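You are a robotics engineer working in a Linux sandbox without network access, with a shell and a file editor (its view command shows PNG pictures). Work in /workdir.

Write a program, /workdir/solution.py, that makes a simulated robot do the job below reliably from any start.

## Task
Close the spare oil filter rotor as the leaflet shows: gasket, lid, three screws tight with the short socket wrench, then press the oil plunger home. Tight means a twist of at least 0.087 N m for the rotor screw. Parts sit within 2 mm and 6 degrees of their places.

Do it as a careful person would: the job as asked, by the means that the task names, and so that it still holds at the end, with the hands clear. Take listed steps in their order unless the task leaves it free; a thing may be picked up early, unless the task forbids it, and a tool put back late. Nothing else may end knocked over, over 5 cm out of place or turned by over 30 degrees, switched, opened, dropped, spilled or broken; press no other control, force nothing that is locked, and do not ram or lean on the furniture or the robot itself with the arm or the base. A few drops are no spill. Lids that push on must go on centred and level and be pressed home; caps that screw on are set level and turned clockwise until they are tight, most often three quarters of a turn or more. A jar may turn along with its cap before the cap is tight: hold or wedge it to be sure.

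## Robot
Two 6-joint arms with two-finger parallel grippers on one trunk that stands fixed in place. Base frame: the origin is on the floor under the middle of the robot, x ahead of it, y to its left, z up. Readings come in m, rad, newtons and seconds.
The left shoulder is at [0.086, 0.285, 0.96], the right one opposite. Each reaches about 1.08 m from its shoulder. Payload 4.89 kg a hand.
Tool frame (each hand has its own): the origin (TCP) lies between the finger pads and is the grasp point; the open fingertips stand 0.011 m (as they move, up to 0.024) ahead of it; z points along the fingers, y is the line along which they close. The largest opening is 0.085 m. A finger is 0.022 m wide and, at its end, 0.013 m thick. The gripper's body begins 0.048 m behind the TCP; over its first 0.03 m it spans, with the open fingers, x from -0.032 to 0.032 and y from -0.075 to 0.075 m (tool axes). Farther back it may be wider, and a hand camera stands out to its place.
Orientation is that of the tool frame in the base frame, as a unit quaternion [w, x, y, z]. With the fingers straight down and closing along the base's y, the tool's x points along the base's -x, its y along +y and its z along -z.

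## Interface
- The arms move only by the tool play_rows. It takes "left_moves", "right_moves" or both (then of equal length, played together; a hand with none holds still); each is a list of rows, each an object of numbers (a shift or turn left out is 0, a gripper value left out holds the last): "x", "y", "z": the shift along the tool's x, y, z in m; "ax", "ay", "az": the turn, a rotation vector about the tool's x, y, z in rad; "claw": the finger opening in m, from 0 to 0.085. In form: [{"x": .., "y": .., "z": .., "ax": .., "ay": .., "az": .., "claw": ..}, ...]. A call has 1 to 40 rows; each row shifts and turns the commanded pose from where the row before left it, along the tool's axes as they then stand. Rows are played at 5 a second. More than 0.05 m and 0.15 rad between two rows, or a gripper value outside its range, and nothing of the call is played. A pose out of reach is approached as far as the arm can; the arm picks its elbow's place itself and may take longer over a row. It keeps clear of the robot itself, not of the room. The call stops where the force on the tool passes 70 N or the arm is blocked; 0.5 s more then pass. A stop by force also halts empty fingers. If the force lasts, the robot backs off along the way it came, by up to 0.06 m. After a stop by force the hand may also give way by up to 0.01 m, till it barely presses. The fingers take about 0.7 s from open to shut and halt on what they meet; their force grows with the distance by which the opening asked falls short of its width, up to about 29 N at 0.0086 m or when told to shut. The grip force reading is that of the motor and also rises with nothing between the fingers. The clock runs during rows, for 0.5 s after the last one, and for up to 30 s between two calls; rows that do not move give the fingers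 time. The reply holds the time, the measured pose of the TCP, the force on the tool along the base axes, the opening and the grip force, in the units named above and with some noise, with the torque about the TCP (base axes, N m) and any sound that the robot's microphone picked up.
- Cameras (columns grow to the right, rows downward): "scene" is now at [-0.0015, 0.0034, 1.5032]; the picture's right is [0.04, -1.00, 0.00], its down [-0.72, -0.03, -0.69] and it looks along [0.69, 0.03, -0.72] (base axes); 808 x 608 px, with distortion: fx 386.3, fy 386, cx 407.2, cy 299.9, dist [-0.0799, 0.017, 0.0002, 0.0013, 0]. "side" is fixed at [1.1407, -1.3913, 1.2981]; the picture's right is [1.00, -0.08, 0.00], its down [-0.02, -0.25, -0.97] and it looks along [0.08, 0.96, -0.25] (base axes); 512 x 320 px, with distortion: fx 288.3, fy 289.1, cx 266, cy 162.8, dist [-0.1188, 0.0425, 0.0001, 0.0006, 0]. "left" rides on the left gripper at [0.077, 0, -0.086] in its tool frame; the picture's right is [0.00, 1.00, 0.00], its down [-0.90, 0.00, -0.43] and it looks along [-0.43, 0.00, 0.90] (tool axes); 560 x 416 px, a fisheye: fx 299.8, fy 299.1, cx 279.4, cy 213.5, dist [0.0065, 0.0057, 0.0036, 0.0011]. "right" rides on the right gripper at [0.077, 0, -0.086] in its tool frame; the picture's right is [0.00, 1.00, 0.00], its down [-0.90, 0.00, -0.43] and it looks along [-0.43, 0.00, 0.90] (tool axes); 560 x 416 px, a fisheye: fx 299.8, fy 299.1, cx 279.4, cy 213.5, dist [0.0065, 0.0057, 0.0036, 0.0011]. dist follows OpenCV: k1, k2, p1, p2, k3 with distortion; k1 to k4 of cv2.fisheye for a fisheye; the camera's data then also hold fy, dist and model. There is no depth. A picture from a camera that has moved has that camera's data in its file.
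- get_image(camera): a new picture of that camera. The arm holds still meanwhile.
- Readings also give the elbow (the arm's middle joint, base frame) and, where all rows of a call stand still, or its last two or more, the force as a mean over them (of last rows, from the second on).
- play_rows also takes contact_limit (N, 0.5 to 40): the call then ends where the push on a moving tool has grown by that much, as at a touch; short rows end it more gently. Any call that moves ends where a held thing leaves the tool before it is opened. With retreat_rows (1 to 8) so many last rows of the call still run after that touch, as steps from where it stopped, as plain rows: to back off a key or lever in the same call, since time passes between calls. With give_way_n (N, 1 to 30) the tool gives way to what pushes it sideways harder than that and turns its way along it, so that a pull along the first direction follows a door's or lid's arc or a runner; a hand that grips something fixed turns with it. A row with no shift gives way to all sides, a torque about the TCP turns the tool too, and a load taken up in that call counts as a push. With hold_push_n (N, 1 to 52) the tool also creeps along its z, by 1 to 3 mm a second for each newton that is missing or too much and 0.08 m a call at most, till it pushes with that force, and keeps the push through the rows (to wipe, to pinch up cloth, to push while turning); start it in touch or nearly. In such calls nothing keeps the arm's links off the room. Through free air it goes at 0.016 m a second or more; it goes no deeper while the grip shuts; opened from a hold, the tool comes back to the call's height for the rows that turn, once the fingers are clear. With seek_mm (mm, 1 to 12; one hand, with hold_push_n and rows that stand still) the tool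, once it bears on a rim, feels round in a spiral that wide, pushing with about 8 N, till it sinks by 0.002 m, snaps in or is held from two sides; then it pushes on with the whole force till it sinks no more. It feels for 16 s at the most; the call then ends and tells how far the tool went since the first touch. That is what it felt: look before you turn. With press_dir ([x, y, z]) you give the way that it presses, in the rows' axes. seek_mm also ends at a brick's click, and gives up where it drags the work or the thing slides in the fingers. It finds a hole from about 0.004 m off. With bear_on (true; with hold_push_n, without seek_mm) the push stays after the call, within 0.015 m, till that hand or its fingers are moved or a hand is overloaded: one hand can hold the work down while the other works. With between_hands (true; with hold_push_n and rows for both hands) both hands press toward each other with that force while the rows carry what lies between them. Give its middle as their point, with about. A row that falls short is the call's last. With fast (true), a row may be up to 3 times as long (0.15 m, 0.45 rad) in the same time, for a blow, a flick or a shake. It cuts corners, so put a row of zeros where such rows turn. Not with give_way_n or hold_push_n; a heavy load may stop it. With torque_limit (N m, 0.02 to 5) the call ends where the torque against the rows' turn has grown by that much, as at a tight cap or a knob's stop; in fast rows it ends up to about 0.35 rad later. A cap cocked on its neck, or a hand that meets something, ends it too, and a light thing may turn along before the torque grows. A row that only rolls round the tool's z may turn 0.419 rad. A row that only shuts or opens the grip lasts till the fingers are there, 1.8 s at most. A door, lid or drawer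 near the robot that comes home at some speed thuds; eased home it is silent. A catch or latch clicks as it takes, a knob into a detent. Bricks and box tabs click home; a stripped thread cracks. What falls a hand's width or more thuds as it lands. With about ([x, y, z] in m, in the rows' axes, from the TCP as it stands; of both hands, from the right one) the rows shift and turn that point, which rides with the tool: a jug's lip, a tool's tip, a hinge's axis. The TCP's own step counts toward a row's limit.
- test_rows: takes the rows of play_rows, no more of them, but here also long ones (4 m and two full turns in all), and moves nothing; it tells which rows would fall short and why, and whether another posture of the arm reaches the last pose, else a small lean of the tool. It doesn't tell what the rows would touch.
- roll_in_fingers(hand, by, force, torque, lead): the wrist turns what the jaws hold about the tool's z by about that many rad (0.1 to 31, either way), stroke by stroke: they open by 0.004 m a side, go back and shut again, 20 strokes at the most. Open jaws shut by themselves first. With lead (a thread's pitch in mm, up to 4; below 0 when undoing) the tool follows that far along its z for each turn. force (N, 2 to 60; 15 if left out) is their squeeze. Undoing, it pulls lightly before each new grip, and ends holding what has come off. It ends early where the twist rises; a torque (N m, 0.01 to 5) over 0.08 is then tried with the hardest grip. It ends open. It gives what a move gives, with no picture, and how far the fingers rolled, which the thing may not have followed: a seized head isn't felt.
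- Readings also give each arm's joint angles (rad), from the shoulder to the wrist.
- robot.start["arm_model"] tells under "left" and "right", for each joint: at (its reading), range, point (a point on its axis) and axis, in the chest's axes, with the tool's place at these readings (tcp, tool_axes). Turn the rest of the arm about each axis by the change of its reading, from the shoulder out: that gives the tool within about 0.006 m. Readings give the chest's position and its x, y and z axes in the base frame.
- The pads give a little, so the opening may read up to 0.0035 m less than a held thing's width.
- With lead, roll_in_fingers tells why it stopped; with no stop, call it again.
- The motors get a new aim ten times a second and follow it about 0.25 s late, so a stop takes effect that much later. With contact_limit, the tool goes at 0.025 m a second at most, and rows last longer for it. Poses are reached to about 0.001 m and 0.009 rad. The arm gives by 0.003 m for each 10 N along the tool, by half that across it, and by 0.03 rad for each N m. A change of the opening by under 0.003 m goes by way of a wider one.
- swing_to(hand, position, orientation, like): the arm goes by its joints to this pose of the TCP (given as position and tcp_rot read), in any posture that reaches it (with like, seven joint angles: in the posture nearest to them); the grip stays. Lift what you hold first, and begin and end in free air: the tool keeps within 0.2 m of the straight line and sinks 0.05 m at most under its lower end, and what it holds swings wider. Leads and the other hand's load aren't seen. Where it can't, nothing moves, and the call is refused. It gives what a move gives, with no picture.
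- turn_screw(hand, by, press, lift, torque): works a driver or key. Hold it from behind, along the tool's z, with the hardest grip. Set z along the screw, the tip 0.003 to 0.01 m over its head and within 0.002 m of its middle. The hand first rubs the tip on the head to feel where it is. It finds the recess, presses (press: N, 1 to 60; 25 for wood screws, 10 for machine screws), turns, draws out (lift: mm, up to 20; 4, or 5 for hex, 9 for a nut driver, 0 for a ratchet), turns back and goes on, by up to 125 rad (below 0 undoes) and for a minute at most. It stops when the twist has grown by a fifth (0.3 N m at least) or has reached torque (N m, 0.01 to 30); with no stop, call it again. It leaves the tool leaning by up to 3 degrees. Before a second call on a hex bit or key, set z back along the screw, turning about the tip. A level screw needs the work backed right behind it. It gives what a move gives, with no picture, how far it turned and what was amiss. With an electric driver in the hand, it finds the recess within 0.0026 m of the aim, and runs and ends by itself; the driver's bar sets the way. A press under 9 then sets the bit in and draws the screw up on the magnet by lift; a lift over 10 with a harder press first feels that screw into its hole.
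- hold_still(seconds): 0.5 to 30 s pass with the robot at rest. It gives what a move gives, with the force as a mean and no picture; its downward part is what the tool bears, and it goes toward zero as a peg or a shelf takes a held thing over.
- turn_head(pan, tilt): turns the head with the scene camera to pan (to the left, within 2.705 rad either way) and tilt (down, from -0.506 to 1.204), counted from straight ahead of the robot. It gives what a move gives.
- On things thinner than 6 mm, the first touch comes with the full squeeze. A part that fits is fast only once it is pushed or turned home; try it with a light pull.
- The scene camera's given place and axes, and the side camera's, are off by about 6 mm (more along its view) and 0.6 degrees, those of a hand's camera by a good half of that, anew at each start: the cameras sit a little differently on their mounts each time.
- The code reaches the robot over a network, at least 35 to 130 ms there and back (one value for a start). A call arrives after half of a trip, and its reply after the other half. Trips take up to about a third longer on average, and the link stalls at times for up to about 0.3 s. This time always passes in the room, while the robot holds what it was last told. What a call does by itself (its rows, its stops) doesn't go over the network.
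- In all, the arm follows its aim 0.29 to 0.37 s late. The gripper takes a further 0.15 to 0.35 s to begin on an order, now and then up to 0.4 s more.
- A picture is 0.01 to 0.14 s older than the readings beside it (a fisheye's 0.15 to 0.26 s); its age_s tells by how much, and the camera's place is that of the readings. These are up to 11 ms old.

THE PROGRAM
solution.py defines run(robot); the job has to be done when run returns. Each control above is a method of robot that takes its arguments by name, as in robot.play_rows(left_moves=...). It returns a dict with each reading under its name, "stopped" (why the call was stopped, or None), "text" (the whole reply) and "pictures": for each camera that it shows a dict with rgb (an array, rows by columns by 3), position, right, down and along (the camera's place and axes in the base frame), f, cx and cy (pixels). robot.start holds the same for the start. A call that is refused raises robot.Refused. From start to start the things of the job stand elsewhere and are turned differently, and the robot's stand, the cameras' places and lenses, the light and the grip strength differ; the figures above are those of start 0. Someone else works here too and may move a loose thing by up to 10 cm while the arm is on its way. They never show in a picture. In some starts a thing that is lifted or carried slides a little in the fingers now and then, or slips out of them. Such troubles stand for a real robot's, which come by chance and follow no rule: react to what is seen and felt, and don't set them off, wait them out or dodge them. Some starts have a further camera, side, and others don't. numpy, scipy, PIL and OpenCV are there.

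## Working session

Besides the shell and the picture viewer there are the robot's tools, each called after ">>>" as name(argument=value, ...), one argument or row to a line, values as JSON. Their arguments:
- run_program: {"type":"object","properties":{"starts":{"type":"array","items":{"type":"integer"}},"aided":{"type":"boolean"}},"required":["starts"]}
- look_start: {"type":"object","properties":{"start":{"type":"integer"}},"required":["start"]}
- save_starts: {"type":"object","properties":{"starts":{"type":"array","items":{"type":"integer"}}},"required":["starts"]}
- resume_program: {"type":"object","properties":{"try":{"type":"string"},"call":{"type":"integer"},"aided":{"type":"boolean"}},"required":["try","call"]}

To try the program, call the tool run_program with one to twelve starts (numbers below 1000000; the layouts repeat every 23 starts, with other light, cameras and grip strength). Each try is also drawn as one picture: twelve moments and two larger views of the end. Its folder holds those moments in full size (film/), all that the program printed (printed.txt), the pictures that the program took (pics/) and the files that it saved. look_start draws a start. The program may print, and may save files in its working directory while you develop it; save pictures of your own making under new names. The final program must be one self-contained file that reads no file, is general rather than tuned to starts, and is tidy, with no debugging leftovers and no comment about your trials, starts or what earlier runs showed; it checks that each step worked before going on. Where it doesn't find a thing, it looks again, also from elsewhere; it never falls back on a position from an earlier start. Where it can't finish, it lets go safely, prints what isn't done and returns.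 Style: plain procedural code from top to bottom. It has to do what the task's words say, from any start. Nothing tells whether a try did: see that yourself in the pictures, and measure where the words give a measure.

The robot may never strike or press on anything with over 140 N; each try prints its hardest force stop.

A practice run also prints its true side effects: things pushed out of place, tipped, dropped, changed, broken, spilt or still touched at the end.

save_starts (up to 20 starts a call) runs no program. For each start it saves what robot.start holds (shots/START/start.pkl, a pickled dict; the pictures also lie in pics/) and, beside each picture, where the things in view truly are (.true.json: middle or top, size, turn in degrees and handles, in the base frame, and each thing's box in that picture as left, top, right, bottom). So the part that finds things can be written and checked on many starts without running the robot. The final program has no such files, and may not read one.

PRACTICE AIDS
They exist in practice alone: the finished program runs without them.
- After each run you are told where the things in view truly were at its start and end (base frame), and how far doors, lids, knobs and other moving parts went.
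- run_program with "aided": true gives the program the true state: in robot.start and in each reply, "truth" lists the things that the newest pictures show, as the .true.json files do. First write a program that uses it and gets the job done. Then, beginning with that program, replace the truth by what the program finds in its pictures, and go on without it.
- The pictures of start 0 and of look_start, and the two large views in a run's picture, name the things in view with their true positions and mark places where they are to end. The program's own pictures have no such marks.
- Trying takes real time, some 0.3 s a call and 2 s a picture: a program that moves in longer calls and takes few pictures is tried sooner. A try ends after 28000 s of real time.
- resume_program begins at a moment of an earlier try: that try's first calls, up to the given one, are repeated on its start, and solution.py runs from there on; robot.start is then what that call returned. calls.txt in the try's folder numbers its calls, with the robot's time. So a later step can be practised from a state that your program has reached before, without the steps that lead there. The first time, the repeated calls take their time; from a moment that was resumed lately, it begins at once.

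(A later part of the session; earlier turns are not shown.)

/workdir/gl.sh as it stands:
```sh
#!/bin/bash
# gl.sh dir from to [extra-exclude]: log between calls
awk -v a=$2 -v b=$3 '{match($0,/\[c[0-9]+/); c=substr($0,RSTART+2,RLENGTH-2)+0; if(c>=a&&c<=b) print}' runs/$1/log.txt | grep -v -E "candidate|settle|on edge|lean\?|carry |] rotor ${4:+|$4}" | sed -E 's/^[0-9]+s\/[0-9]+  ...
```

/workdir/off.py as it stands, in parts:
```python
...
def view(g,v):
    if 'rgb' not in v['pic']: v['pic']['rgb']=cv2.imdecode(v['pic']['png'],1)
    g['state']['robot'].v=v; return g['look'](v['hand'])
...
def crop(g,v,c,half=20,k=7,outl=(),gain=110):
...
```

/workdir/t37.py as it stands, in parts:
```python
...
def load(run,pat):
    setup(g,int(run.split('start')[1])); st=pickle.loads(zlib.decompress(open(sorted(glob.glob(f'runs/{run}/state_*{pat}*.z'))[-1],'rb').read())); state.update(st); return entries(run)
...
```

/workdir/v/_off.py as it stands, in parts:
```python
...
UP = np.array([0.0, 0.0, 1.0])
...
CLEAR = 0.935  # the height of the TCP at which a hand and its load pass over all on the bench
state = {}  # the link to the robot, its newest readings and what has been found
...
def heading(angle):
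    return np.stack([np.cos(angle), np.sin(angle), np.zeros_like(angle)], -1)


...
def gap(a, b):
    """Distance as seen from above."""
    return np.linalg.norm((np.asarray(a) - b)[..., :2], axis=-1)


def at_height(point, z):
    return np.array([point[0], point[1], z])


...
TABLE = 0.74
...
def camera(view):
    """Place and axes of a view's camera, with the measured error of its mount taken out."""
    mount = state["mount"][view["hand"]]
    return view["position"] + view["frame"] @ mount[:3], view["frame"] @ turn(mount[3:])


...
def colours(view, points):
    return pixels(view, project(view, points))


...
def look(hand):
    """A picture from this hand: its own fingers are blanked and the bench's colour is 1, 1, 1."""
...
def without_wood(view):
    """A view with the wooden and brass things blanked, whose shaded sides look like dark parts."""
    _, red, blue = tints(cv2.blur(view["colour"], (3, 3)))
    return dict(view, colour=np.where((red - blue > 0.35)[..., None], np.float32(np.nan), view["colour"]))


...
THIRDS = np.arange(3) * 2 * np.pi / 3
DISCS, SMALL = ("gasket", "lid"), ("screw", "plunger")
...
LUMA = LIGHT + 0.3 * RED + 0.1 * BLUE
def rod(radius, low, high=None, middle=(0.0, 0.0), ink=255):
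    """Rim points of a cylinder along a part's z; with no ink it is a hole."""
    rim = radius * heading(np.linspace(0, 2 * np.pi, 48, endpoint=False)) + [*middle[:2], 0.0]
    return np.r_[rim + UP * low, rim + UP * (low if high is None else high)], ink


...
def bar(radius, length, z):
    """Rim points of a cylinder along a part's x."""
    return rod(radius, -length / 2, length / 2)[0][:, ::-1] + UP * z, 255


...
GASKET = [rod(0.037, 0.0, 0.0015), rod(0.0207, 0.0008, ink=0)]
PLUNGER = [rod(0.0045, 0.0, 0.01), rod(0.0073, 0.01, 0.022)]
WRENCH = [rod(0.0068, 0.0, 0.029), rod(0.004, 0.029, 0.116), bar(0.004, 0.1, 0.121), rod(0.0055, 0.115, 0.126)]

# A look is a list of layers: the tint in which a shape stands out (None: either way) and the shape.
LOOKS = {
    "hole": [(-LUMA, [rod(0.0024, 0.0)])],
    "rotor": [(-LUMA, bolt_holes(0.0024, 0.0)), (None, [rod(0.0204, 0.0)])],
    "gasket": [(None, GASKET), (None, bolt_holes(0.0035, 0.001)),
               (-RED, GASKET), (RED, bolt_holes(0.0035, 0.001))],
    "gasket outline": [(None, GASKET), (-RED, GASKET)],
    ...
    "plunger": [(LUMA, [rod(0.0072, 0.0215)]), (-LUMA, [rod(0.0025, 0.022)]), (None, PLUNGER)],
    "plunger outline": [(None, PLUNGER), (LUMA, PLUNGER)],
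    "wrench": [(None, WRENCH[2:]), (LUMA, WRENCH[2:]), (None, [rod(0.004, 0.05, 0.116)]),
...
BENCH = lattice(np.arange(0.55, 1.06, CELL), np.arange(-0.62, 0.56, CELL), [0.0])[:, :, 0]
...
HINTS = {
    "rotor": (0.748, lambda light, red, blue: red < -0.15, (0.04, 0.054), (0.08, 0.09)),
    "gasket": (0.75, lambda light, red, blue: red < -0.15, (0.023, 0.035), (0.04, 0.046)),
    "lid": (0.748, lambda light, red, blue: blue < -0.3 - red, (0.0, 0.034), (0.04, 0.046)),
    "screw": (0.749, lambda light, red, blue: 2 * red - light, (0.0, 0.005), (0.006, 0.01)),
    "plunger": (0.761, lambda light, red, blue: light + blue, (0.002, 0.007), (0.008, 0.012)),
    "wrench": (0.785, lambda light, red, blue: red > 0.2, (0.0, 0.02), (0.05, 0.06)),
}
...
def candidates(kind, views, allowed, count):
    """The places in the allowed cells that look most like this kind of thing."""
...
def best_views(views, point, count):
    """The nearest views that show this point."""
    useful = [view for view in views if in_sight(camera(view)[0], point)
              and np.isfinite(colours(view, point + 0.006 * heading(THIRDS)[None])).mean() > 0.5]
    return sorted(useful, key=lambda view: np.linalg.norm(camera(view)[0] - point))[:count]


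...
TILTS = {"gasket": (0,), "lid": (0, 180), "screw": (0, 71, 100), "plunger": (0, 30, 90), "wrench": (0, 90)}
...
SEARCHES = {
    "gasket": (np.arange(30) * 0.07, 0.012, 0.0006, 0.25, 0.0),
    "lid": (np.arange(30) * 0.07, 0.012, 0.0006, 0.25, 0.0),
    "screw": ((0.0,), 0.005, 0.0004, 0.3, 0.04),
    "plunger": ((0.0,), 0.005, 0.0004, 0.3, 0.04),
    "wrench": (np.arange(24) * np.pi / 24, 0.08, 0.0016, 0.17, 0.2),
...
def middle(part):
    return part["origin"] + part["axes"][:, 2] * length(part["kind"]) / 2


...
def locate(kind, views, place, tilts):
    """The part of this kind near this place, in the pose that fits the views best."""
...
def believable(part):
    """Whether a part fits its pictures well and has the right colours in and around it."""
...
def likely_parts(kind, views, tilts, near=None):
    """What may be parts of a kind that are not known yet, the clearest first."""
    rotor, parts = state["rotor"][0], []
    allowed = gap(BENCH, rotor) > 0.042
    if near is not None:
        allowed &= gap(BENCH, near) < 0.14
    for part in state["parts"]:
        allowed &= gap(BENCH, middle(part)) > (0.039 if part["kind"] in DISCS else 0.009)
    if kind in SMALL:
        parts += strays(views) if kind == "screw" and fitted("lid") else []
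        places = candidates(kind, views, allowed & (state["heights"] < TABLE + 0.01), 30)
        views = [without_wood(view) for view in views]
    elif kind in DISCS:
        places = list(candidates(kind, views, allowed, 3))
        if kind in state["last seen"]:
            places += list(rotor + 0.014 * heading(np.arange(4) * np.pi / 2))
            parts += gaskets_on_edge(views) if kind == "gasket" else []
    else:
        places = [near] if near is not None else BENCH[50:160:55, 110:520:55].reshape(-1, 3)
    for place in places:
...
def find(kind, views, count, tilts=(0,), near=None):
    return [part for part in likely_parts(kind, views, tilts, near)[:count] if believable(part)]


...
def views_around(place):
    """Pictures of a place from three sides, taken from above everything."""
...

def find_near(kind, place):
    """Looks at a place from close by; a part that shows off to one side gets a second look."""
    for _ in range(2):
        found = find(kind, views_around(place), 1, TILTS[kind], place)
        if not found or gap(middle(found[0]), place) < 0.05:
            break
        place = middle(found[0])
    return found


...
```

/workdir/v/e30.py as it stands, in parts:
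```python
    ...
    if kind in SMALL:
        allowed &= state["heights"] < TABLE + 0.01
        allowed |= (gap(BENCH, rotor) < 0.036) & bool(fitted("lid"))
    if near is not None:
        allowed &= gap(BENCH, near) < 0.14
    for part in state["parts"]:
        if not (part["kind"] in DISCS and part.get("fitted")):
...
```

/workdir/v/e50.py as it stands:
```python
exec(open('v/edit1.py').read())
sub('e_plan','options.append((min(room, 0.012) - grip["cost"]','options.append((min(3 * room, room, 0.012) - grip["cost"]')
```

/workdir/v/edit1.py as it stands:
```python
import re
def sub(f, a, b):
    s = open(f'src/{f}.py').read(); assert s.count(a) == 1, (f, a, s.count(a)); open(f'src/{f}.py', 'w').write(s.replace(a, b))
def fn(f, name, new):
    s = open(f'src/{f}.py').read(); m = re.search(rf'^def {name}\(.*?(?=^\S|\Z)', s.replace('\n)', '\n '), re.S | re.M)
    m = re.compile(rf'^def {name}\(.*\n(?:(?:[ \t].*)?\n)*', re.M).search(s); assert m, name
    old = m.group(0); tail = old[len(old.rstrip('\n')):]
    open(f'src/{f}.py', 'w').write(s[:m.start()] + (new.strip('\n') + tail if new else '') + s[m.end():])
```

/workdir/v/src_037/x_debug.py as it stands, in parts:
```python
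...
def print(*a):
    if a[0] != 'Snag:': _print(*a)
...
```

```bash
cd /workdir; cat > t44.py <<'E'
from t37 import *
CASES=(('029_start23',range(40,55)),('029_start24',range(44,55)),('029_start25',range(48,63)),('029_start26',range(71,86)),('029_start27',range(44,55)),('029_start28',range(82,97)),('029_start30',range(41,56)),('029_start31',range(63,78)),('029_start32',range(40,55)),('029_start33',range(74,105)),('029_start34',range(78,93)),('036_start90',range(93,120)),('037_start46',range(57,80)),('037_start54',range(63,83)),('037_start95',range(120,150)))
data=[]
for run,idx in CASES:
    try: E=load(run,'')
    except Exception as e: print(run,e); continue
    V=[]
    for i in idx:
        t=[t for t in E[i]['truth'] if t['name']=='oil plunger']
        if not t: continue
        v=view(g,E[i]); v.pop('rgb',None); v['index']=i; V.append(v); T=t[0]
    c=np.array(T['centre'])
    V=sorted([v for v in V if np.isfinite(colours(v,c+0.012*heading(THIRDS)[None])).all()],key=lambda v:np.linalg.norm(camera(v)[0]-c))
    print(run,T,[(v['index'],round(float(np.linalg.norm(camera(v)[0]-c)),2)) for v in V[:8]])
    data.append((run,c,[crop(g,v,c,24,5) for v in V[:3]]))
ims=[np.hstack(d[2]) for d in data if len(d[2])==3]
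if len(ims)%2: ims.append(ims[0]*0)
cv2.imwrite('v/plg.png',np.vstack([np.hstack(ims[i:i+2]) for i in range(0,len(ims),2)])[...,::-1])
E
python3 t44.py
```

```text
029_start23 {'name': 'oil plunger', 'centre': [0.76, -0.132, 0.747], 'size': [0.015, 0.015, 0.022], 'yaw': -18.0, 'tilt': 90, 'foot_top_z': [0.738, 0.757]} [(43, 0.27), (45, 0.28), (44, 0.28), (46, 0.29), (52, 0.3), (50, 0.3), (40, 0.31), (41, 0.33)]
029_start24 {'name': 'oil plunger', 'centre': [0.752, -0.162, 0.748], 'size': [0.015, 0.015, 0.022], 'yaw': 0.0, 'tilt': 90, 'foot_top_z': [0.738, 0.757]} [(54, 0.29), (50, 0.3), (45, 0.31), (52, 0.31), (46, 0.33), (48, 0.36), (47, 0.4)]
029_start25 {'name': 'oil plunger', 'centre': [0.719, 0.006, 0.751], 'size': [0.015, 0.015, 0.022], 'yaw': 169.0, 'tilt': 180, 'foot_top_z': [0.74, 0.762]} [(52, 0.27), (53, 0.27), (50, 0.28), (49, 0.28), (54, 0.28), (48, 0.28), (61, 0.29), (60, 0.3)]
029_start26 {'name': 'oil plunger', 'centre': [0.657, 0.035, 0.748], 'size': [0.015, 0.015, 0.022], 'yaw': 29.0, 'tilt': 90, 'foot_top_z': [0.739, 0.756]} [(73, 0.27), (72, 0.28), (78, 0.29), (71, 0.29), (81, 0.32), (84, 0.32), (83, 0.33), (76, 0.36)]
029_start27 {'name': 'oil plunger', 'centre': [0.733, -0.112, 0.748], 'size': [0.015, 0.015, 0.022], 'yaw': 161.0, 'tilt': 90, 'foot_top_z': [0.738, 0.757]} [(50, 0.29), (52, 0.3), (45, 0.32), (47, 0.36), (48, 0.38)]
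029_start28 {'name': 'oil plunger', 'centre': [0.759, -0.08, 0.748], 'size': [0.015, 0.015, 0.022], 'yaw': 29.0, 'tilt': 90, 'foot_top_z': [0.737, 0.758]} [(87, 0.28), (86, 0.28), (88, 0.28), (82, 0.28), (85, 0.29), (94, 0.29), (83, 0.3), (84, 0.31)]
029_start30 {'name': 'oil plunger', 'centre': [0.763, -0.287, 0.747], 'size': [0.015, 0.015, 0.022], 'yaw': -3.0, 'tilt': 77, 'foot_top_z': [0.736, 0.759]} [(44, 0.27), (46, 0.28), (45, 0.28), (47, 0.29), (55, 0.3), (49, 0.32), (42, 0.34), (51, 0.36)]
029_start31 {'name': 'oil plunger', 'centre': [0.664, 0.314, 0.748], 'size': [0.015, 0.015, 0.022], 'yaw': -47.0, 'tilt': 90, 'foot_top_z': [0.737, 0.758]} [(72, 0.28), (74, 0.33), (70, 0.34)]
029_start32 {'name': 'oil plunger', 'centre': [0.764, -0.057, 0.748], 'size': [0.015, 0.015, 0.022], 'yaw': -22.0, 'tilt': 90, 'foot_top_z': [0.737, 0.758]} [(45, 0.27), (41, 0.28), (42, 0.28), (46, 0.28), (40, 0.28), (44, 0.28), (52, 0.28), (50, 0.31)]
029_start33 {'name': 'oil plunger', 'centre': [0.645, 0.054, 0.748], 'size': [0.015, 0.015, 0.022], 'yaw': 77.0, 'tilt': 90, 'foot_top_z': [0.739, 0.756]} [(75, 0.28), (85, 0.28), (77, 0.28), (97, 0.28), (74, 0.28), (76, 0.29), (95, 0.31), (83, 0.33)]
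029_start34 {'name': 'oil plunger', 'centre': [0.752, -0.016, 0.748], 'size': [0.015, 0.015, 0.022], 'yaw': -138.0, 'tilt': 90, 'foot_top_z': [0.738, 0.757]} [(78, 0.27), (84, 0.27), (79, 0.27), (80, 0.28), (90, 0.28), (83, 0.28), (91, 0.29), (82, 0.3)]
036_start90 {'name': 'oil plunger', 'centre': [0.829, -0.095, 0.748], 'size': [0.015, 0.015, 0.022], 'yaw': -114.0, 'tilt': 90, 'foot_top_z': [0.739, 0.756]} [(101, 0.26), (105, 0.27), (106, 0.27), (107, 0.28), (113, 0.28), (103, 0.32), (119, 0.33), (117, 0.38)]
037_start46 {'name': 'oil plunger', 'centre': [0.805, -0.054, 0.748], 'size': [0.015, 0.015, 0.022], 'yaw': -69.0, 'tilt': 90, 'foot_top_z': [0.738, 0.757]} [(68, 0.27), (60, 0.27), (61, 0.27), (62, 0.27), (59, 0.28), (57, 0.28), (58, 0.29), (78, 0.3)]
037_start54 {'name': 'oil plunger', 'centre': [0.766, -0.115, 0.748], 'size': [0.015, 0.015, 0.022], 'yaw': 38.0, 'tilt': 90, 'foot_top_z': [0.738, 0.757]} [(63, 0.28), (78, 0.28), (81, 0.28), (64, 0.29), (82, 0.29), (79, 0.29), (71, 0.3), (77, 0.3)]
037_start95 {'name': 'oil plunger', 'centre': [0.664, -0.04, 0.748], 'size': [0.015, 0.015, 0.022], 'yaw': 32.0, 'tilt': 90, 'foot_top_z': [0.739, 0.756]} [(132, 0.27), (149, 0.27), (129, 0.27), (135, 0.27), (126, 0.27), (138, 0.27), (123, 0.28), (121, 0.28)]
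```

View /workdir/v/plg.png

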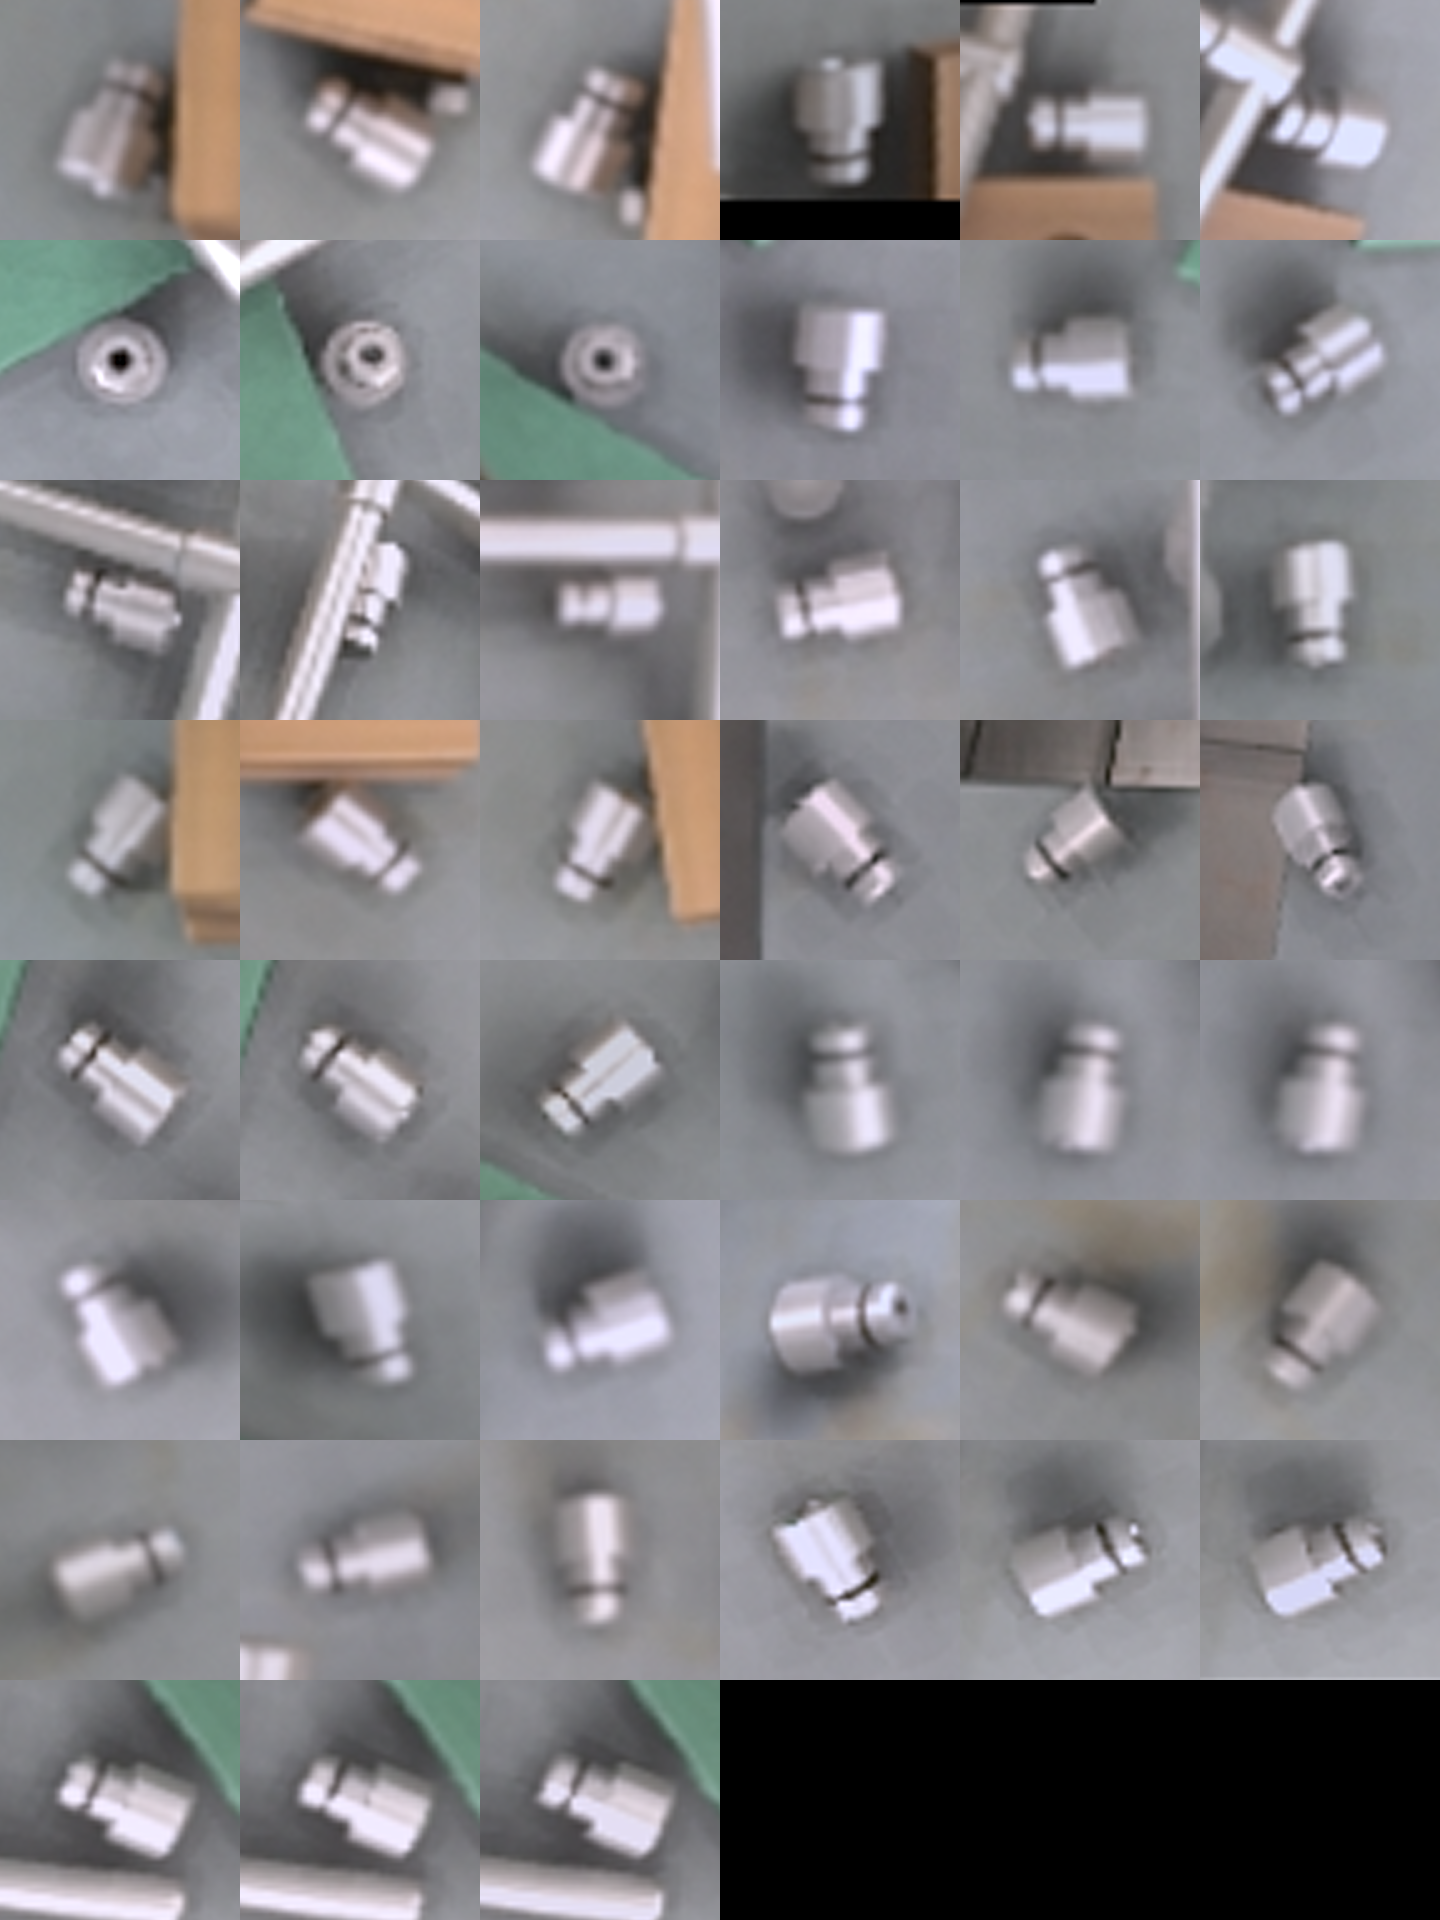

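```bash
cd /workdir; cat > t45.py <<'E'
from t37 import *
import copy
CASES=(('029_start23',range(40,55)),('029_start24',range(44,55)),('029_start25',range(48,63)),('029_start26',range(71,86)),('029_start27',range(44,55)),('029_start28',range(82,97)),('029_start30',range(41,56)),('029_start31',range(63,78)),('029_start32',range(40,55)),('029_start33',range(74,105)),('029_start34',range(78,93)),('036_start90',range(93,120)),('037_start46',range(57,80)),('037_start54',range(63,83)),('037_start95',range(120,150)))
def groups(E,idx):
    # consecutive pictures with closed, empty fingers at CLEAR height
    out=[];cur=[]
    idx=[i for i in idx if E[i]['opening']<0.004 and abs(E[i]['pose'][0][2]-CLEAR)<0.004]
    i=0
    while i<len(idx):
        h=[E[j]['hand'] for j in idx[i:i+8]]
        if len(h)==8 and h==['left','right']*4 and idx[i+7]-idx[i]==7: out.append(idx[i:i+8]); i+=8
        elif len(h)>=3 and len(set(h[:3]))==1 and idx[i+2]-idx[i]==2: out.append(idx[i:i+3]); i+=3
        else: i+=1
    return out
if __name__=='__main__':
    for run,idx in CASES:
        E=load(run,''); T=[t for i in idx for t in E[i]['truth'] if t['name']=='oil plunger'][0]; c=np.array(T['centre'])
        state['parts']=[p for p in state['parts'] if p['kind']!='plunger']; state.setdefault('misses',[]); state['misses']=[]
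        for G in groups(E,idx)[:5]:
            V=[view(g,E[i]) for i in G]
            if len(best_views(V,c,4))<2 or np.linalg.norm(camera(best_views(V,c,4)[0])[0]-c)>0.36: continue
            ctr=np.mean([E[i]['pose'][0] for i in G],0)
            if len(G)==3 and gap(ctr,c)>0.11: continue
            P=likely_parts('plunger',V,TILTS['plunger'],None if len(G)==8 else ctr)
            real=[p for p in P if gap(middle(p),c)<0.008]; false=[p for p in P if gap(middle(p),c)>=0.012]
            f=lambda L:(f"{L[0]['fit']:.2f}{'+' if believable(L[0]) else '-'} z{L[0]['axes'][2,2]:.1f} e{np.linalg.norm(middle(L[0])-c)*1e3:.1f}" if L else 'none')
            print(run,G[0],len(G),'real',f(real),'false',f(false),flush=True)
E
time python3 t45.py
```

```text
029_start23 44 3 real 0.10- z0.9 e8.6 false 0.29- z0.0 e150.3
029_start23 47 8 real 0.21- z0.0 e3.4 false 0.30- z0.0 e323.3
029_start24 47 8 real 0.39+ z0.0 e0.9 false 0.28- z0.0 e422.3
029_start25 48 3 real 0.37+ z0.9 e6.5 false 0.16- z0.0 e57.8
029_start25 52 3 real 0.40+ z1.0 e0.7 false 0.30- z0.0 e28.7
029_start25 55 8 real 0.32+ z0.9 e4.5 false 0.29- z0.0 e198.4
029_start26 71 3 real 0.38+ z0.0 e0.7 false 0.25- z0.0 e68.5
029_start26 78 8 real none false 0.26- z0.0 e498.9
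029_start27 47 8 real 0.12- z0.9 e7.0 false 0.30+ z0.0 e72.1
029_start28 82 3 real 0.35+ z0.0 e2.7 false 0.21- z0.0 e104.6
029_start28 86 3 real 0.40+ z0.0 e0.7 false 0.20- z0.9 e129.4
029_start28 89 8 real none false 0.28- z0.0 e449.4
029_start30 45 3 real 0.24- z0.0 e0.8 false 0.22- z0.0 e121.4
029_start30 48 8 real 0.10- z1.0 e4.9 false 0.23- z0.0 e151.8
029_start31 70 8 real 0.35+ z0.0 e1.4 false 0.31- z0.0 e762.6
029_start32 40 3 real 0.42+ z0.0 e0.7 false 0.31- z0.0 e78.8
029_start32 44 3 real 0.44+ z0.0 e0.8 false 0.31- z0.0 e188.8
029_start32 47 8 real none false 0.30+ z0.0 e152.3
029_start33 74 3 real 0.28- z0.0 e3.0 false 0.21- z0.0 e246.8
029_start33 77 8 real none false 0.39+ z0.0 e662.1
029_start33 85 8 real none false 0.39+ z0.0 e667.5
029_start33 97 8 real none false 0.37+ z0.0 e656.0
029_start34 78 3 real 0.45+ z0.0 e1.5 false 0.25- z0.0 e136.1
029_start34 82 3 real 0.40+ z0.0 e1.6 false 0.24- z0.0 e171.4
029_start34 85 8 real none false 0.28- z0.0 e143.6
036_start90 105 3 real 0.40+ z0.0 e2.1 false 0.36- z0.0 e136.5
036_start90 108 8 real none false 0.31+ z0.0 e54.8
037_start46 57 3 real 0.31+ z0.0 e1.0 false 0.30- z0.0 e72.5
037_start46 60 3 real 0.28- z0.0 e2.4 false 0.30- z0.0 e71.7
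037_start46 63 8 real none false 0.31- z0.0 e399.2
037_start54 63 3 real 0.25- z1.0 e7.1 false 0.25- z0.0 e146.7
037_start54 66 8 real none false 0.30- z0.0 e328.2
037_start95 120 3 real 0.53+ z0.0 e1.0 false 0.37+ z0.0 e98.2
037_start95 123 3 real 0.49+ z0.0 e1.3 false 0.46+ z0.0 e97.6
037_start95 126 3 real 0.49+ z0.0 e1.2 false 0.46+ z0.0 e97.6
037_start95 129 3 real 0.47+ z0.0 e1.2 false 0.46+ z0.0 e97.6
037_start95 132 3 real 0.46+ z0.0 e1.0 false 0.46+ z0.0 e97.6
real	1m18.595s
user	1m18.455s
sys	0m0.576s
```

```bash
cd /workdir; cat > t46.py <<'E'
from t45 import *
def cases():
    for run,idx in CASES:
        E=load(run,''); T=[t for i in idx for t in E[i]['truth'] if t['name']=='oil plunger'][0]; c=np.array(T['centre'])
        state['parts']=[p for p in state['parts'] if p['kind']!='plunger']; state['misses']=[]
        for G in groups(E,idx)[:3]:
            V=[view(g,E[i]) for i in G]
            if len(best_views(V,c,4))<2 or np.linalg.norm(camera(best_views(V,c,4)[0])[0]-c)>0.36: continue
            ctr=np.mean([E[i]['pose'][0] for i in G],0)
            if len(G)==3 and gap(ctr,c)>0.11: continue
            yield run,G,V,c,(None if len(G)==8 else ctr)
def uprights():
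    for run in [f'035_start{s}' for s in range(78,90)]+['036_start98','037_start52']:
        E=load(run,'fit_gasket'); T=[t for e in E[:18] for t in e['truth'] if t['name']=='oil plunger'][0]; c=np.array(T['centre'])
        state['parts']=[p for p in state['parts'] if p['kind'] not in SMALL]; state['misses']=[]
        yield run,range(18),[view(g,e) for e in E[:18]],c,None
if __name__=='__main__':
    lb=lambda l,r,b:l+b
    H=[(0.761,lb,(0.002,0.007),(0.008,0.012)),(0.752,lb,(0,0.007),(0.012,0.016)),(0.755,lb,(0.0,0.007),(0.01,0.015)),(0.752,lambda l,r,b:l+b+r,(0,0.007),(0.011,0.015)),(0.756,lambda l,r,b:l+b,(0.002,0.007),(0.009,0.014)),(0.752,lambda l,r,b:np.minimum(l,0.5)+b,(0,0.007),(0.012,0.016))]
    import itertools as it
    for run,G,V,c,near in it.chain(cases(),uprights()):
        allowed=(gap(BENCH,state['rotor'][0])>0.042)&(state['heights']<TABLE+0.01)
        if near is not None: allowed&=gap(BENCH,near)<0.14
        for part in state["parts"]: allowed &= gap(BENCH, middle(part)) > (0.039 if part["kind"] in DISCS else 0.009)
        row=[]
        for h in H:
            HINTS['plunger']=h; C=candidates('plunger',V,allowed,200); d=gap(C,c); k=np.flatnonzero(d<0.0075)
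            row.append(f"{k[0]:3d}/{d[k[0]]*1e3:.0f}" if len(k) else '  -  ')
        print(run,G[0],len(G),*row,flush=True)
E
time python3 t46.py
```

```text
029_start23 44 3   0/4   0/4   0/6   0/6   0/6   0/4
029_start23 47 8   -     0/7   0/7   0/7   0/7   0/7
029_start24 47 8   6/6   0/6   0/4   0/4   0/4   0/6
029_start25 48 3   0/2   1/2   0/2   0/1   0/2   1/2
029_start25 52 3   3/1   7/4   4/2   2/1   4/2   7/4
029_start25 55 8  16/2  29/5  23/2   6/3  18/4  28/5
029_start26 71 3   0/5   0/3   0/3   0/3   0/3   0/3
029_start26 78 8  45/7   2/3   1/3   1/3   2/3   3/3
029_start27 47 8  35/7   -    21/5   -    21/7   -  
029_start28 82 3   0/2   0/4   0/4   0/4   0/4   0/4
029_start28 86 3   0/4   0/4   0/4   0/4   0/4   0/4
029_start28 89 8   -     5/2   9/4   3/2   9/4   6/2
029_start30 45 3   0/3   0/1   0/1   0/1   0/1   0/1
029_start30 48 8  10/6   3/3   2/3   1/3   2/3   3/3
029_start31 70 8   4/4   2/3   0/3   0/3   0/3   2/3
029_start32 40 3   0/4   2/4   0/4   2/4   0/4   2/4
029_start32 44 3   0/3   0/1   0/3   0/1   0/3   0/1
029_start32 47 8   -     0/4   0/5   0/4   3/5   0/4
029_start33 74 3   3/4   1/5   1/5   0/5   2/5   1/5
029_start33 77 8  53/6   0/5   0/5   0/7   1/5   0/5
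029_start33 85 8  48/6   0/5   0/5   0/7   1/5   0/5
029_start34 78 3   0/4   0/4   0/4   0/4   0/4   0/4
029_start34 82 3   1/6   0/4   0/6   0/4   0/6   0/4
029_start34 85 8  39/3   8/6   7/6   5/6   7/6   6/6
036_start90 105 3   0/1   1/3   1/3   1/3   0/3   1/3
037_start46 57 3   0/1   0/5   0/3   0/5   0/3   0/5
037_start46 60 3   0/4   0/5   0/3   0/3   0/3   0/5
037_start46 63 8 129/4   1/5   2/4   0/5   8/4   1/5
037_start54 63 3   0/6   0/4   0/5   0/2   0/5   0/4
037_start54 66 8  58/7   1/4   2/4   1/4   2/6   1/4
037_start95 120 3   0/6   0/4   0/4   0/4   0/4   0/4
037_start95 123 3   0/3   0/2   0/4   0/4   0/4   0/2
037_start95 126 3   0/3   0/4   0/4   0/4   0/4   0/2
035_start78 0 18   1/2  16/5  10/4  12/5   6/4  16/5
035_start79 0 18   0/1   6/4   2/2   6/4   1/2   8/4
035_start80 0 18   1/2  27/6  11/4  23/6   9/4  27/6
035_start81 0 18   1/1  12/7   6/5  13/7   4/3  12/7
035_start82 0 18   0/1   -     1/5   -     1/5   -  
035_start83 0 18   1/2  38/6  14/4  18/6   8/4  40/6
035_start84 0 18  10/1   -    34/6   -    32/4   -  
035_start85 0 18   0/1   3/4   1/4   1/5   1/4   3/4
035_start86 0 18   1/1  14/4   7/4   7/4   2/2  20/4
035_start87 0 18   9/1  64/5  29/3  30/5  21/3  63/5
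035_start88 0 18   1/1  25/3  13/3  14/3   8/1  26/3
035_start89 0 18   0/1  17/7  10/5  15/7   6/3  20/7
036_start98 0 18   1/5   1/2   1/3   0/2   1/3   1/2
037_start52 0 18   1/4   2/1   1/1   1/1   1/1   3/1
real	1m6.111s
user	1m5.897s
sys	0m5.156s
```

```bash
cd /workdir; cat > t47.py <<'E'
from t46 import *
HINTS['plunger']=(0.752,lambda l,r,b:l+b+r,(0,0.007),(0.011,0.015))
P=PLUNGER; thin=[rod(0.0035,0.0005,0.01),rod(0.006,0.0105,0.0215)]
def ring(z,y=0.003,r=0.0008,L=0.008,ink=255): return [(bar(r,L,z)[0]+[0,y,0],ink)]
VAR={'A':[(None,P),(LUMA,P)],'B':[(None,P),(LUMA,P),(-LUMA,ring(0.0043))],'B2':[(None,P),(LUMA,P),(-LUMA,ring(0.0035))],'B3':[(None,P),(LUMA,P),(-LUMA,ring(0.005))],'C':[(None,P),(LUMA,P+ring(0.0043,ink=0))],'D':[(LUMA,P),(-LUMA,ring(0.0043))],'E':[(LUMA,thin),(-LUMA,ring(0.0043)),(None,P)],'F':[(LUMA,P),(LUMA,thin),(-LUMA,ring(0.0043)),(None,P)]}
SEARCHES['plunger']=((0.0,),0.008,0.0004,0.3,0.0)
res={k:[] for k in VAR}
print(' '*20,*[f'{k:16s}' for k in VAR])
for run,G,V,c,near in cases():
    if run=='029_start25' or G[0] in(85,126) and run in('029_start33','037_start95'): continue
    allowed=(gap(BENCH,state['rotor'][0])>0.042)&(state['heights']<TABLE+0.01)
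    if near is not None: allowed&=gap(BENCH,near)<0.14
    for part in state["parts"]: allowed &= gap(BENCH, middle(part)) > (0.039 if part["kind"] in DISCS else 0.009)
    C=[p for p in candidates('plunger',V,allowed,14) if gap(p,c)>0.02]; W=[without_wood(v) for v in V]; row=[]
    for k,L in VAR.items():
        LOOKS['plunger outline']=L
        loc=lambda p:(lambda cl: locate('plunger',cl,p,(90,)) if len(cl)>=2 else None)(best_views(W,at_height(p,0.755),4))
        r=loc(c+[0.003,-0.002,0]); F=[f['fit'] for f in map(loc,C) if f]
        e=gap(middle(r),c)*1e3; row.append(f"{r['fit']:.2f} e{e:.1f} {max(F):.2f}  "); res[k].append((r['fit'],e,max(F)))
    print(run,f'{G[0]:3d}',len(G),*row,flush=True)
for k,r in res.items():
    r=np.array(r); print(k,'real',np.percentile(r[:,0],[10,50]).round(2),'err',np.percentile(r[:,1],[50,90]).round(1),'false',np.percentile(r[:,2],[50,90]).round(2),'wins',(r[:,0]>r[:,2]).mean().round(2),np.median(r[:,0]/r[:,2]).round(2))
E
time python3 t47.py
```

```text
                     A                B                B2               B3               C                D                E                F               
029_start23  44 3 0.32 e2.9 0.34   0.30 e2.9 0.21   0.30 e3.5 0.21   0.30 e2.3 0.21   0.32 e2.9 0.31   0.32 e2.7 0.29   0.37 e3.4 0.19   0.36 e3.0 0.24  
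029_start23  47 8 0.27 e2.5 0.34   0.22 e2.9 0.27   0.21 e3.5 0.27   0.22 e2.3 0.28   0.26 e2.7 0.30   0.22 e2.8 0.33   0.26 e3.3 0.29   0.27 e3.1 0.25  
029_start24  47 8 0.43 e0.5 0.30   0.28 e0.7 0.19   0.27 e1.0 0.19   0.29 e0.5 0.19   0.39 e0.6 0.26   0.26 e2.1 0.24   0.30 e0.6 0.20   0.34 e0.5 0.23  
029_start26  71 3 0.45 e1.0 0.16   0.46 e1.0 0.12   0.45 e0.5 0.12   0.46 e1.6 0.11   0.46 e1.0 0.15   0.50 e1.2 0.20   0.46 e1.0 0.11   0.47 e1.0 0.11  
029_start26  78 8 0.35 e1.2 0.32   0.35 e1.0 0.21   0.34 e0.4 0.21   0.35 e1.7 0.21   0.36 e1.1 0.29   0.34 e1.1 0.25   0.34 e1.2 0.22   0.33 e1.2 0.26  
029_start27  47 8 0.30 e1.0 0.41   0.29 e1.4 0.33   0.28 e2.2 0.34   0.29 e0.9 0.30   0.30 e1.3 0.35   0.30 e1.5 0.43   0.34 e1.5 0.32   0.34 e1.4 0.29  
029_start28  82 3 0.39 e2.6 0.30   0.33 e1.2 0.18   0.35 e1.9 0.19   0.32 e0.5 0.18   0.36 e1.5 0.25   0.36 e1.3 0.27   0.42 e1.2 0.18   0.41 e1.1 0.18  
029_start28  86 3 0.45 e0.2 0.25   0.39 e0.4 0.19   0.37 e0.9 0.19   0.39 e0.5 0.21   0.44 e0.3 0.22   0.40 e0.7 0.33   0.44 e0.3 0.20   0.45 e0.2 0.21  
029_start28  89 8 0.33 e0.4 0.36   0.30 e0.2 0.27   0.28 e0.6 0.27   0.30 e0.6 0.27   0.32 e0.2 0.32   0.30 e0.5 0.32   0.34 e0.1 0.26   0.34 e0.2 0.27  
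029_start30  45 3 0.28 e0.7 0.30   0.34 e0.6 0.24   0.32 e0.7 0.23   0.34 e1.0 0.24   0.31 e0.6 0.27   0.41 e0.6 0.33   0.38 e0.6 0.23   0.37 e0.6 0.22  
029_start30  48 8 0.16 e1.4 0.28   0.24 e1.3 0.19   0.23 e1.5 0.19   0.24 e1.5 0.19   0.18 e1.4 0.25   0.30 e1.3 0.21   0.26 e0.9 0.18   0.25 e1.1 0.21  
029_start31  70 8 0.39 e1.2 0.30   0.41 e0.8 0.19   0.37 e0.6 0.20   0.42 e1.2 0.19   0.40 e1.0 0.26   0.46 e0.6 0.28   0.43 e1.1 0.22   0.43 e1.1 0.22  
029_start32  40 3 0.46 e0.3 0.35   0.53 e0.4 0.25   0.49 e0.7 0.26   0.51 e0.7 0.24   0.50 e0.4 0.29   0.60 e0.6 0.39   0.60 e0.1 0.27   0.58 e0.2 0.22  
029_start32  44 3 0.48 e0.4 0.35   0.55 e0.4 0.23   0.51 e0.7 0.23   0.52 e0.8 0.24   0.52 e0.4 0.31   0.61 e0.5 0.32   0.62 e0.2 0.21   0.60 e0.3 0.23  
029_start32  47 8 0.36 e1.1 0.36   0.30 e0.5 0.23   0.28 e0.8 0.23   0.31 e1.0 0.23   0.35 e0.8 0.32   0.27 e0.5 0.34   0.33 e0.3 0.23   0.33 e0.5 0.26  
029_start33  74 3 0.33 e2.7 0.33   0.31 e2.2 0.23   0.32 e2.9 0.23   0.30 e1.5 0.23   0.33 e2.4 0.27   0.34 e2.2 0.29   0.37 e2.2 0.24   0.37 e2.2 0.25  
029_start33  77 8 0.29 e2.1 0.44   0.23 e2.5 0.28   0.22 e3.1 0.29   0.24 e2.1 0.26   0.27 e2.2 0.39   0.24 e2.6 0.43   0.29 e2.4 0.28   0.29 e2.4 0.32  
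029_start34  78 3 0.49 e1.3 0.31   0.43 e1.0 0.26   0.40 e1.2 0.25   0.44 e1.2 0.26   0.48 e1.2 0.26   0.46 e0.9 0.36   0.46 e1.2 0.27   0.49 e1.2 0.25  
029_start34  82 3 0.49 e1.7 0.33   0.43 e0.9 0.24   0.40 e0.8 0.24   0.45 e1.3 0.24   0.47 e1.2 0.29   0.44 e0.8 0.34   0.46 e1.0 0.26   0.47 e1.1 0.23  
029_start34  85 8 0.41 e0.9 0.35   0.33 e0.5 0.26   0.31 e0.5 0.26   0.33 e1.0 0.26   0.39 e0.6 0.31   0.31 e0.6 0.36   0.34 e0.8 0.28   0.37 e0.8 0.25  
036_start90 105 3 0.44 e2.0 0.42   0.46 e1.3 0.27   0.40 e0.6 0.26   0.49 e1.9 0.27   0.44 e1.7 0.37   0.52 e1.3 0.34   0.50 e1.3 0.22   0.50 e1.4 0.28  
037_start46  57 3 0.35 e0.6 0.35   0.35 e1.3 0.23   0.30 e2.0 0.23   0.37 e0.8 0.23   0.35 e1.0 0.30   0.39 e1.5 0.35   0.43 e1.5 0.21   0.41 e1.4 0.22  
037_start46  60 3 0.32 e2.4 0.35   0.36 e2.4 0.21   0.30 e3.0 0.21   0.39 e2.3 0.21   0.33 e2.5 0.30   0.42 e1.3 0.31   0.44 e1.6 0.20   0.41 e1.4 0.24  
037_start46  63 8 0.28 e0.8 0.35   0.27 e2.1 0.27   0.26 e3.0 0.27   0.29 e1.5 0.27   0.27 e1.3 0.31   0.31 e2.3 0.31   0.35 e2.2 0.25   0.34 e2.1 0.25  
037_start54  63 3 0.27 e0.8 0.29   0.38 e0.4 0.24   0.38 e1.1 0.26   0.37 e0.5 0.23   0.32 e0.6 0.25   0.43 e0.3 0.35   0.41 e0.9 0.26   0.38 e0.8 0.24  
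037_start54  66 8 0.22 e1.6 0.34   0.27 e0.1 0.28   0.25 e0.7 0.27   0.26 e0.6 0.28   0.24 e1.6 0.31   0.30 e0.3 0.39   0.28 e1.7 0.29   0.26 e0.2 0.26  
037_start95 120 3 0.57 e0.7 0.41   0.54 e0.8 0.26   0.50 e1.5 0.28   0.53 e0.3 0.23   0.57 e0.8 0.36   0.57 e0.9 0.35   0.55 e1.0 0.25   0.57 e0.9 0.30  
037_start95 123 3 0.53 e1.1 0.50   0.46 e1.3 0.34   0.42 e2.1 0.32   0.47 e0.8 0.35   0.49 e1.1 0.44   0.51 e1.4 0.35   0.51 e1.7 0.31   0.52 e1.4 0.36  
A real [0.27 0.36] err [1.1 2.6] false [0.34 0.41] wins 0.57 1.03
B real [0.26 0.35] err [1.  2.4] false [0.24 0.28] wins 0.86 1.5
B2 real [0.25 0.32] err [1. 3.] false [0.23 0.28] wins 0.82 1.42
B3 real [0.26 0.34] err [1.  2.2] false [0.23 0.28] wins 0.86 1.53
C real [0.27 0.36] err [1.1 2.4] false [0.3  0.36] wins 0.79 1.19
D real [0.27 0.38] err [1.1 2.4] false [0.33 0.39] wins 0.75 1.23
E real [0.29 0.4 ] err [1.1 2.3] false [0.23 0.29] wins 0.93 1.67
F real [0.28 0.37] err [1.1 2.2] false [0.24 0.29] wins 0.96 1.54
real	2m58.239s
user	2m57.989s
sys	0m0.568s
```

```bash
cd /workdir; cat > v/e51.py <<'E'
exec(open('v/edit1.py').read())
sub('c_match','''PLUNGER = [rod(0.0045, 0.0, 0.01), rod(0.0073, 0.01, 0.022)]
''','''PLUNGER = [rod(0.0045, 0.0, 0.01), rod(0.0073, 0.01, 0.022)]
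PLUNGER_SHEEN = [rod(0.0035, 0.0005, 0.01), rod(0.006, 0.0105, 0.0215)]
PLUNGER_SEAL = [bar(0.0008, 0.008, (0.0, 0.003, 0.0045))]  # the upper side of its black ring
''')
fn('c_match','bar','''
def bar(radius, length, middle):
    """Rim points of a cylinder along a part's x."""
    return rod(radius, -length / 2, length / 2)[0][:, ::-1] + middle, 255
''')
sub('c_match','''WRENCH = [rod(0.0068, 0.0, 0.029), rod(0.004, 0.029, 0.116), bar(0.004, 0.1, 0.121), rod(0.0055, 0.115, 0.126)]''','''WRENCH = [rod(0.0068, 0.0, 0.029), rod(0.004, 0.029, 0.116),
          bar(0.004, 0.1, 0.121 * UP), rod(0.0055, 0.115, 0.126)]''')
sub('c_match','''[(None, PLUNGER), (LUMA, PLUNGER)],''','''[(None, PLUNGER), (LUMA, PLUNGER_SHEEN), (-LUMA, PLUNGER_SEAL)],''')
sub('d_find','''    "wrench": (0.785,''','''    "plunger outline": (0.752, lambda light, red, blue: light + red + blue, (0.0, 0.007), (0.011, 0.015)),
    "wrench": (0.785,''')
sub('d_find','''        places = candidates(kind, views, allowed & (state["heights"] < TABLE + 0.01), 30)
''','''        allowed &= state["heights"] < TABLE + 0.01
        places = list(candidates(kind, views, allowed, 30))
        if kind == "plunger" and 90 in tilts:
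            places += list(candidates("plunger outline", views, allowed, 12))
''')
sub('d_find','''    "plunger": ((0.0,), 0.005, 0.0004, 0.3, 0.04),''','''    "plunger": ((0.0,), 0.008, 0.0004, 0.28, 0.03),''')
fn('d_find','find_near','''
def find_near(kind, place):
    """Looks at a place from close by; a part that shows off to one side gets a second look."""
    found = find(kind, views_around(place), 1, TILTS[kind], place)
    if found and gap(middle(found[0]), place) > 0.05:
        place = middle(found[0])
        return find(kind, views_around(place), 1, TILTS[kind], place) or found
    return found
''')
E
python3 v/e51.py; time python3 t45.py; ./gl.sh 037_start46 190 240
```

```text
029_start23 44 3 real 0.34+ z0.0 e3.3 false 0.19- z0.9 e151.2
029_start23 47 8 real none false 0.26- z0.0 e326.5
029_start24 47 8 real 0.27- z0.0 e0.9 false 0.20- z1.0 e417.2
029_start25 48 3 real 0.38+ z0.9 e6.5 false 0.18- z0.0 e79.4
029_start25 52 3 real 0.40+ z1.0 e0.7 false 0.27- z0.0 e158.2
029_start25 55 8 real 0.33+ z0.9 e4.6 false 0.27- z0.0 e457.9
029_start26 71 3 real 0.43+ z0.0 e1.4 false 0.20- z0.0 e163.5
029_start26 78 8 real 0.31+ z0.0 e1.6 false 0.22- z0.0 e505.5
029_start27 47 8 real 0.32+ z0.0 e1.5 false 0.29+ z0.0 e350.3
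029_start28 82 3 real 0.38+ z0.0 e1.2 false 0.17- z0.0 e73.9
029_start28 86 3 real 0.41+ z0.0 e0.7 false 0.23- z0.9 e127.8
029_start28 89 8 real 0.31+ z0.0 e0.7 false 0.22- z0.0 e376.8
029_start30 45 3 real 0.36+ z0.0 e0.8 false 0.19- z0.0 e119.3
029_start30 48 8 real 0.18- z0.0 e1.1 false 0.23- z1.0 e129.1
029_start31 70 8 real 0.41+ z0.0 e1.4 false 0.26- z0.9 e766.2
029_start32 40 3 real 0.57+ z0.0 e0.8 false 0.24- z0.0 e44.3
029_start32 44 3 real 0.58+ z0.0 e0.8 false 0.23- z0.0 e44.5
029_start32 47 8 real 0.30+ z0.0 e0.8 false 0.27- z0.0 e438.2
029_start33 74 3 real 0.34+ z0.0 e2.2 false 0.21- z0.0 e136.8
029_start33 77 8 real 0.26- z0.0 e2.4 false 0.25- z0.0 e653.3
029_start33 85 8 real 0.24- z0.0 e2.3 false 0.24- z0.0 e653.1
029_start33 97 8 real 0.25- z0.0 e2.4 false 0.23- z0.0 e652.8
029_start34 78 3 real 0.43+ z0.0 e1.4 false 0.21- z0.0 e79.0
029_start34 82 3 real 0.43+ z0.0 e1.3 false 0.24- z0.9 e77.7
029_start34 85 8 real 0.32+ z0.0 e1.2 false 0.23- z0.9 e309.7
036_start90 105 3 real 0.49+ z0.0 e1.6 false 0.23- z1.0 e134.2
036_start90 108 8 real 0.35+ z0.0 e1.0 false 0.24- z0.0 e277.9
037_start46 57 3 real 0.40+ z0.0 e1.6 false 0.18- z0.0 e67.8
037_start46 60 3 real 0.43+ z0.0 e1.6 false 0.19- z0.9 e70.7
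037_start46 63 8 real 0.33+ z0.0 e2.1 false 0.24- z0.0 e393.1
037_start54 63 3 real 0.39+ z0.0 e1.1 false 0.23- z0.0 e168.7
037_start54 66 8 real 0.25- z0.0 e2.0 false 0.26- z0.0 e329.1
037_start95 120 3 real 0.53+ z0.0 e1.2 false 0.30- z0.0 e62.8
037_start95 123 3 real 0.48+ z0.0 e1.7 false 0.28+ z0.0 e63.3
037_start95 126 3 real 0.48+ z0.0 e1.7 false 0.29- z0.0 e62.5
037_start95 129 3 real 0.48+ z0.0 e1.5 false 0.27- z0.0 e62.6
037_start95 132 3 real 0.50+ z0.0 e1.8 false 0.28- z0.0 e62.6
[c192 p42] inspect screw [0.01,-0.0,-5.34] 25.4679 0.41
[c192 p42] check screw inspected [0.2,-0.67,-0.73] tilt 93 yaw -96.0 90.2 [0.728,-0.025,0.92]
[c200 p42] shut screw 7.8 [0.0,-0.25,-0.19]
[c202 p42] handed over 0.0078
[c208 p44] inspect screw [16.67,0.07,12.25] 14.0946 0.33
[c208 p44] check screw inspected [13.25,-9.16,8.94] tilt 45 yaw -180.0 -89.7 [0.727,-0.026,0.919]
[c216 p44] stop row 3 (right hand): it sank and bears again, or is held from two sides
[c216 p44] seek screw [-2.05,11.59,-22.64] 3 (right hand): it sank and bears again, or is held from two side
[c218 p44] stop row 3 (right hand): it sank and bears again, or is held from two sides
[c218 p44] seek screw [-2.86,21.28,-55.85] 3 (right hand): it sank and bears again, or is held from two side
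[c227 p46] inspect screw [-25.6,-0.03,12.38] -29.2495 0.32
[c227 p46] check screw inspected [-8.38,-18.36,18.47] tilt 45 yaw 179.0 -89.9 [0.741,-0.035,0.931]
[c234 p46] seek screw [3.69,0.25,-25.5] 
[c235 p46] stop row 4 (right hand): touch
[c238 p47] in hole? [-0.63,-0.5] 0.34 0.43
[c238 p47] check screw set [0.05,-1.17,0.15] tilt 0 yaw -172.0 -90.0 [0.721,0.094,0.8]
[c238 p47] screw done
[c238 p47] plan screw left fit room 5.6 tool [0.88,-0.0,0.48] [0.48,-0.0,-0.88]
real	2m27.739s
user	2m27.619s
sys	0m0.816s
```

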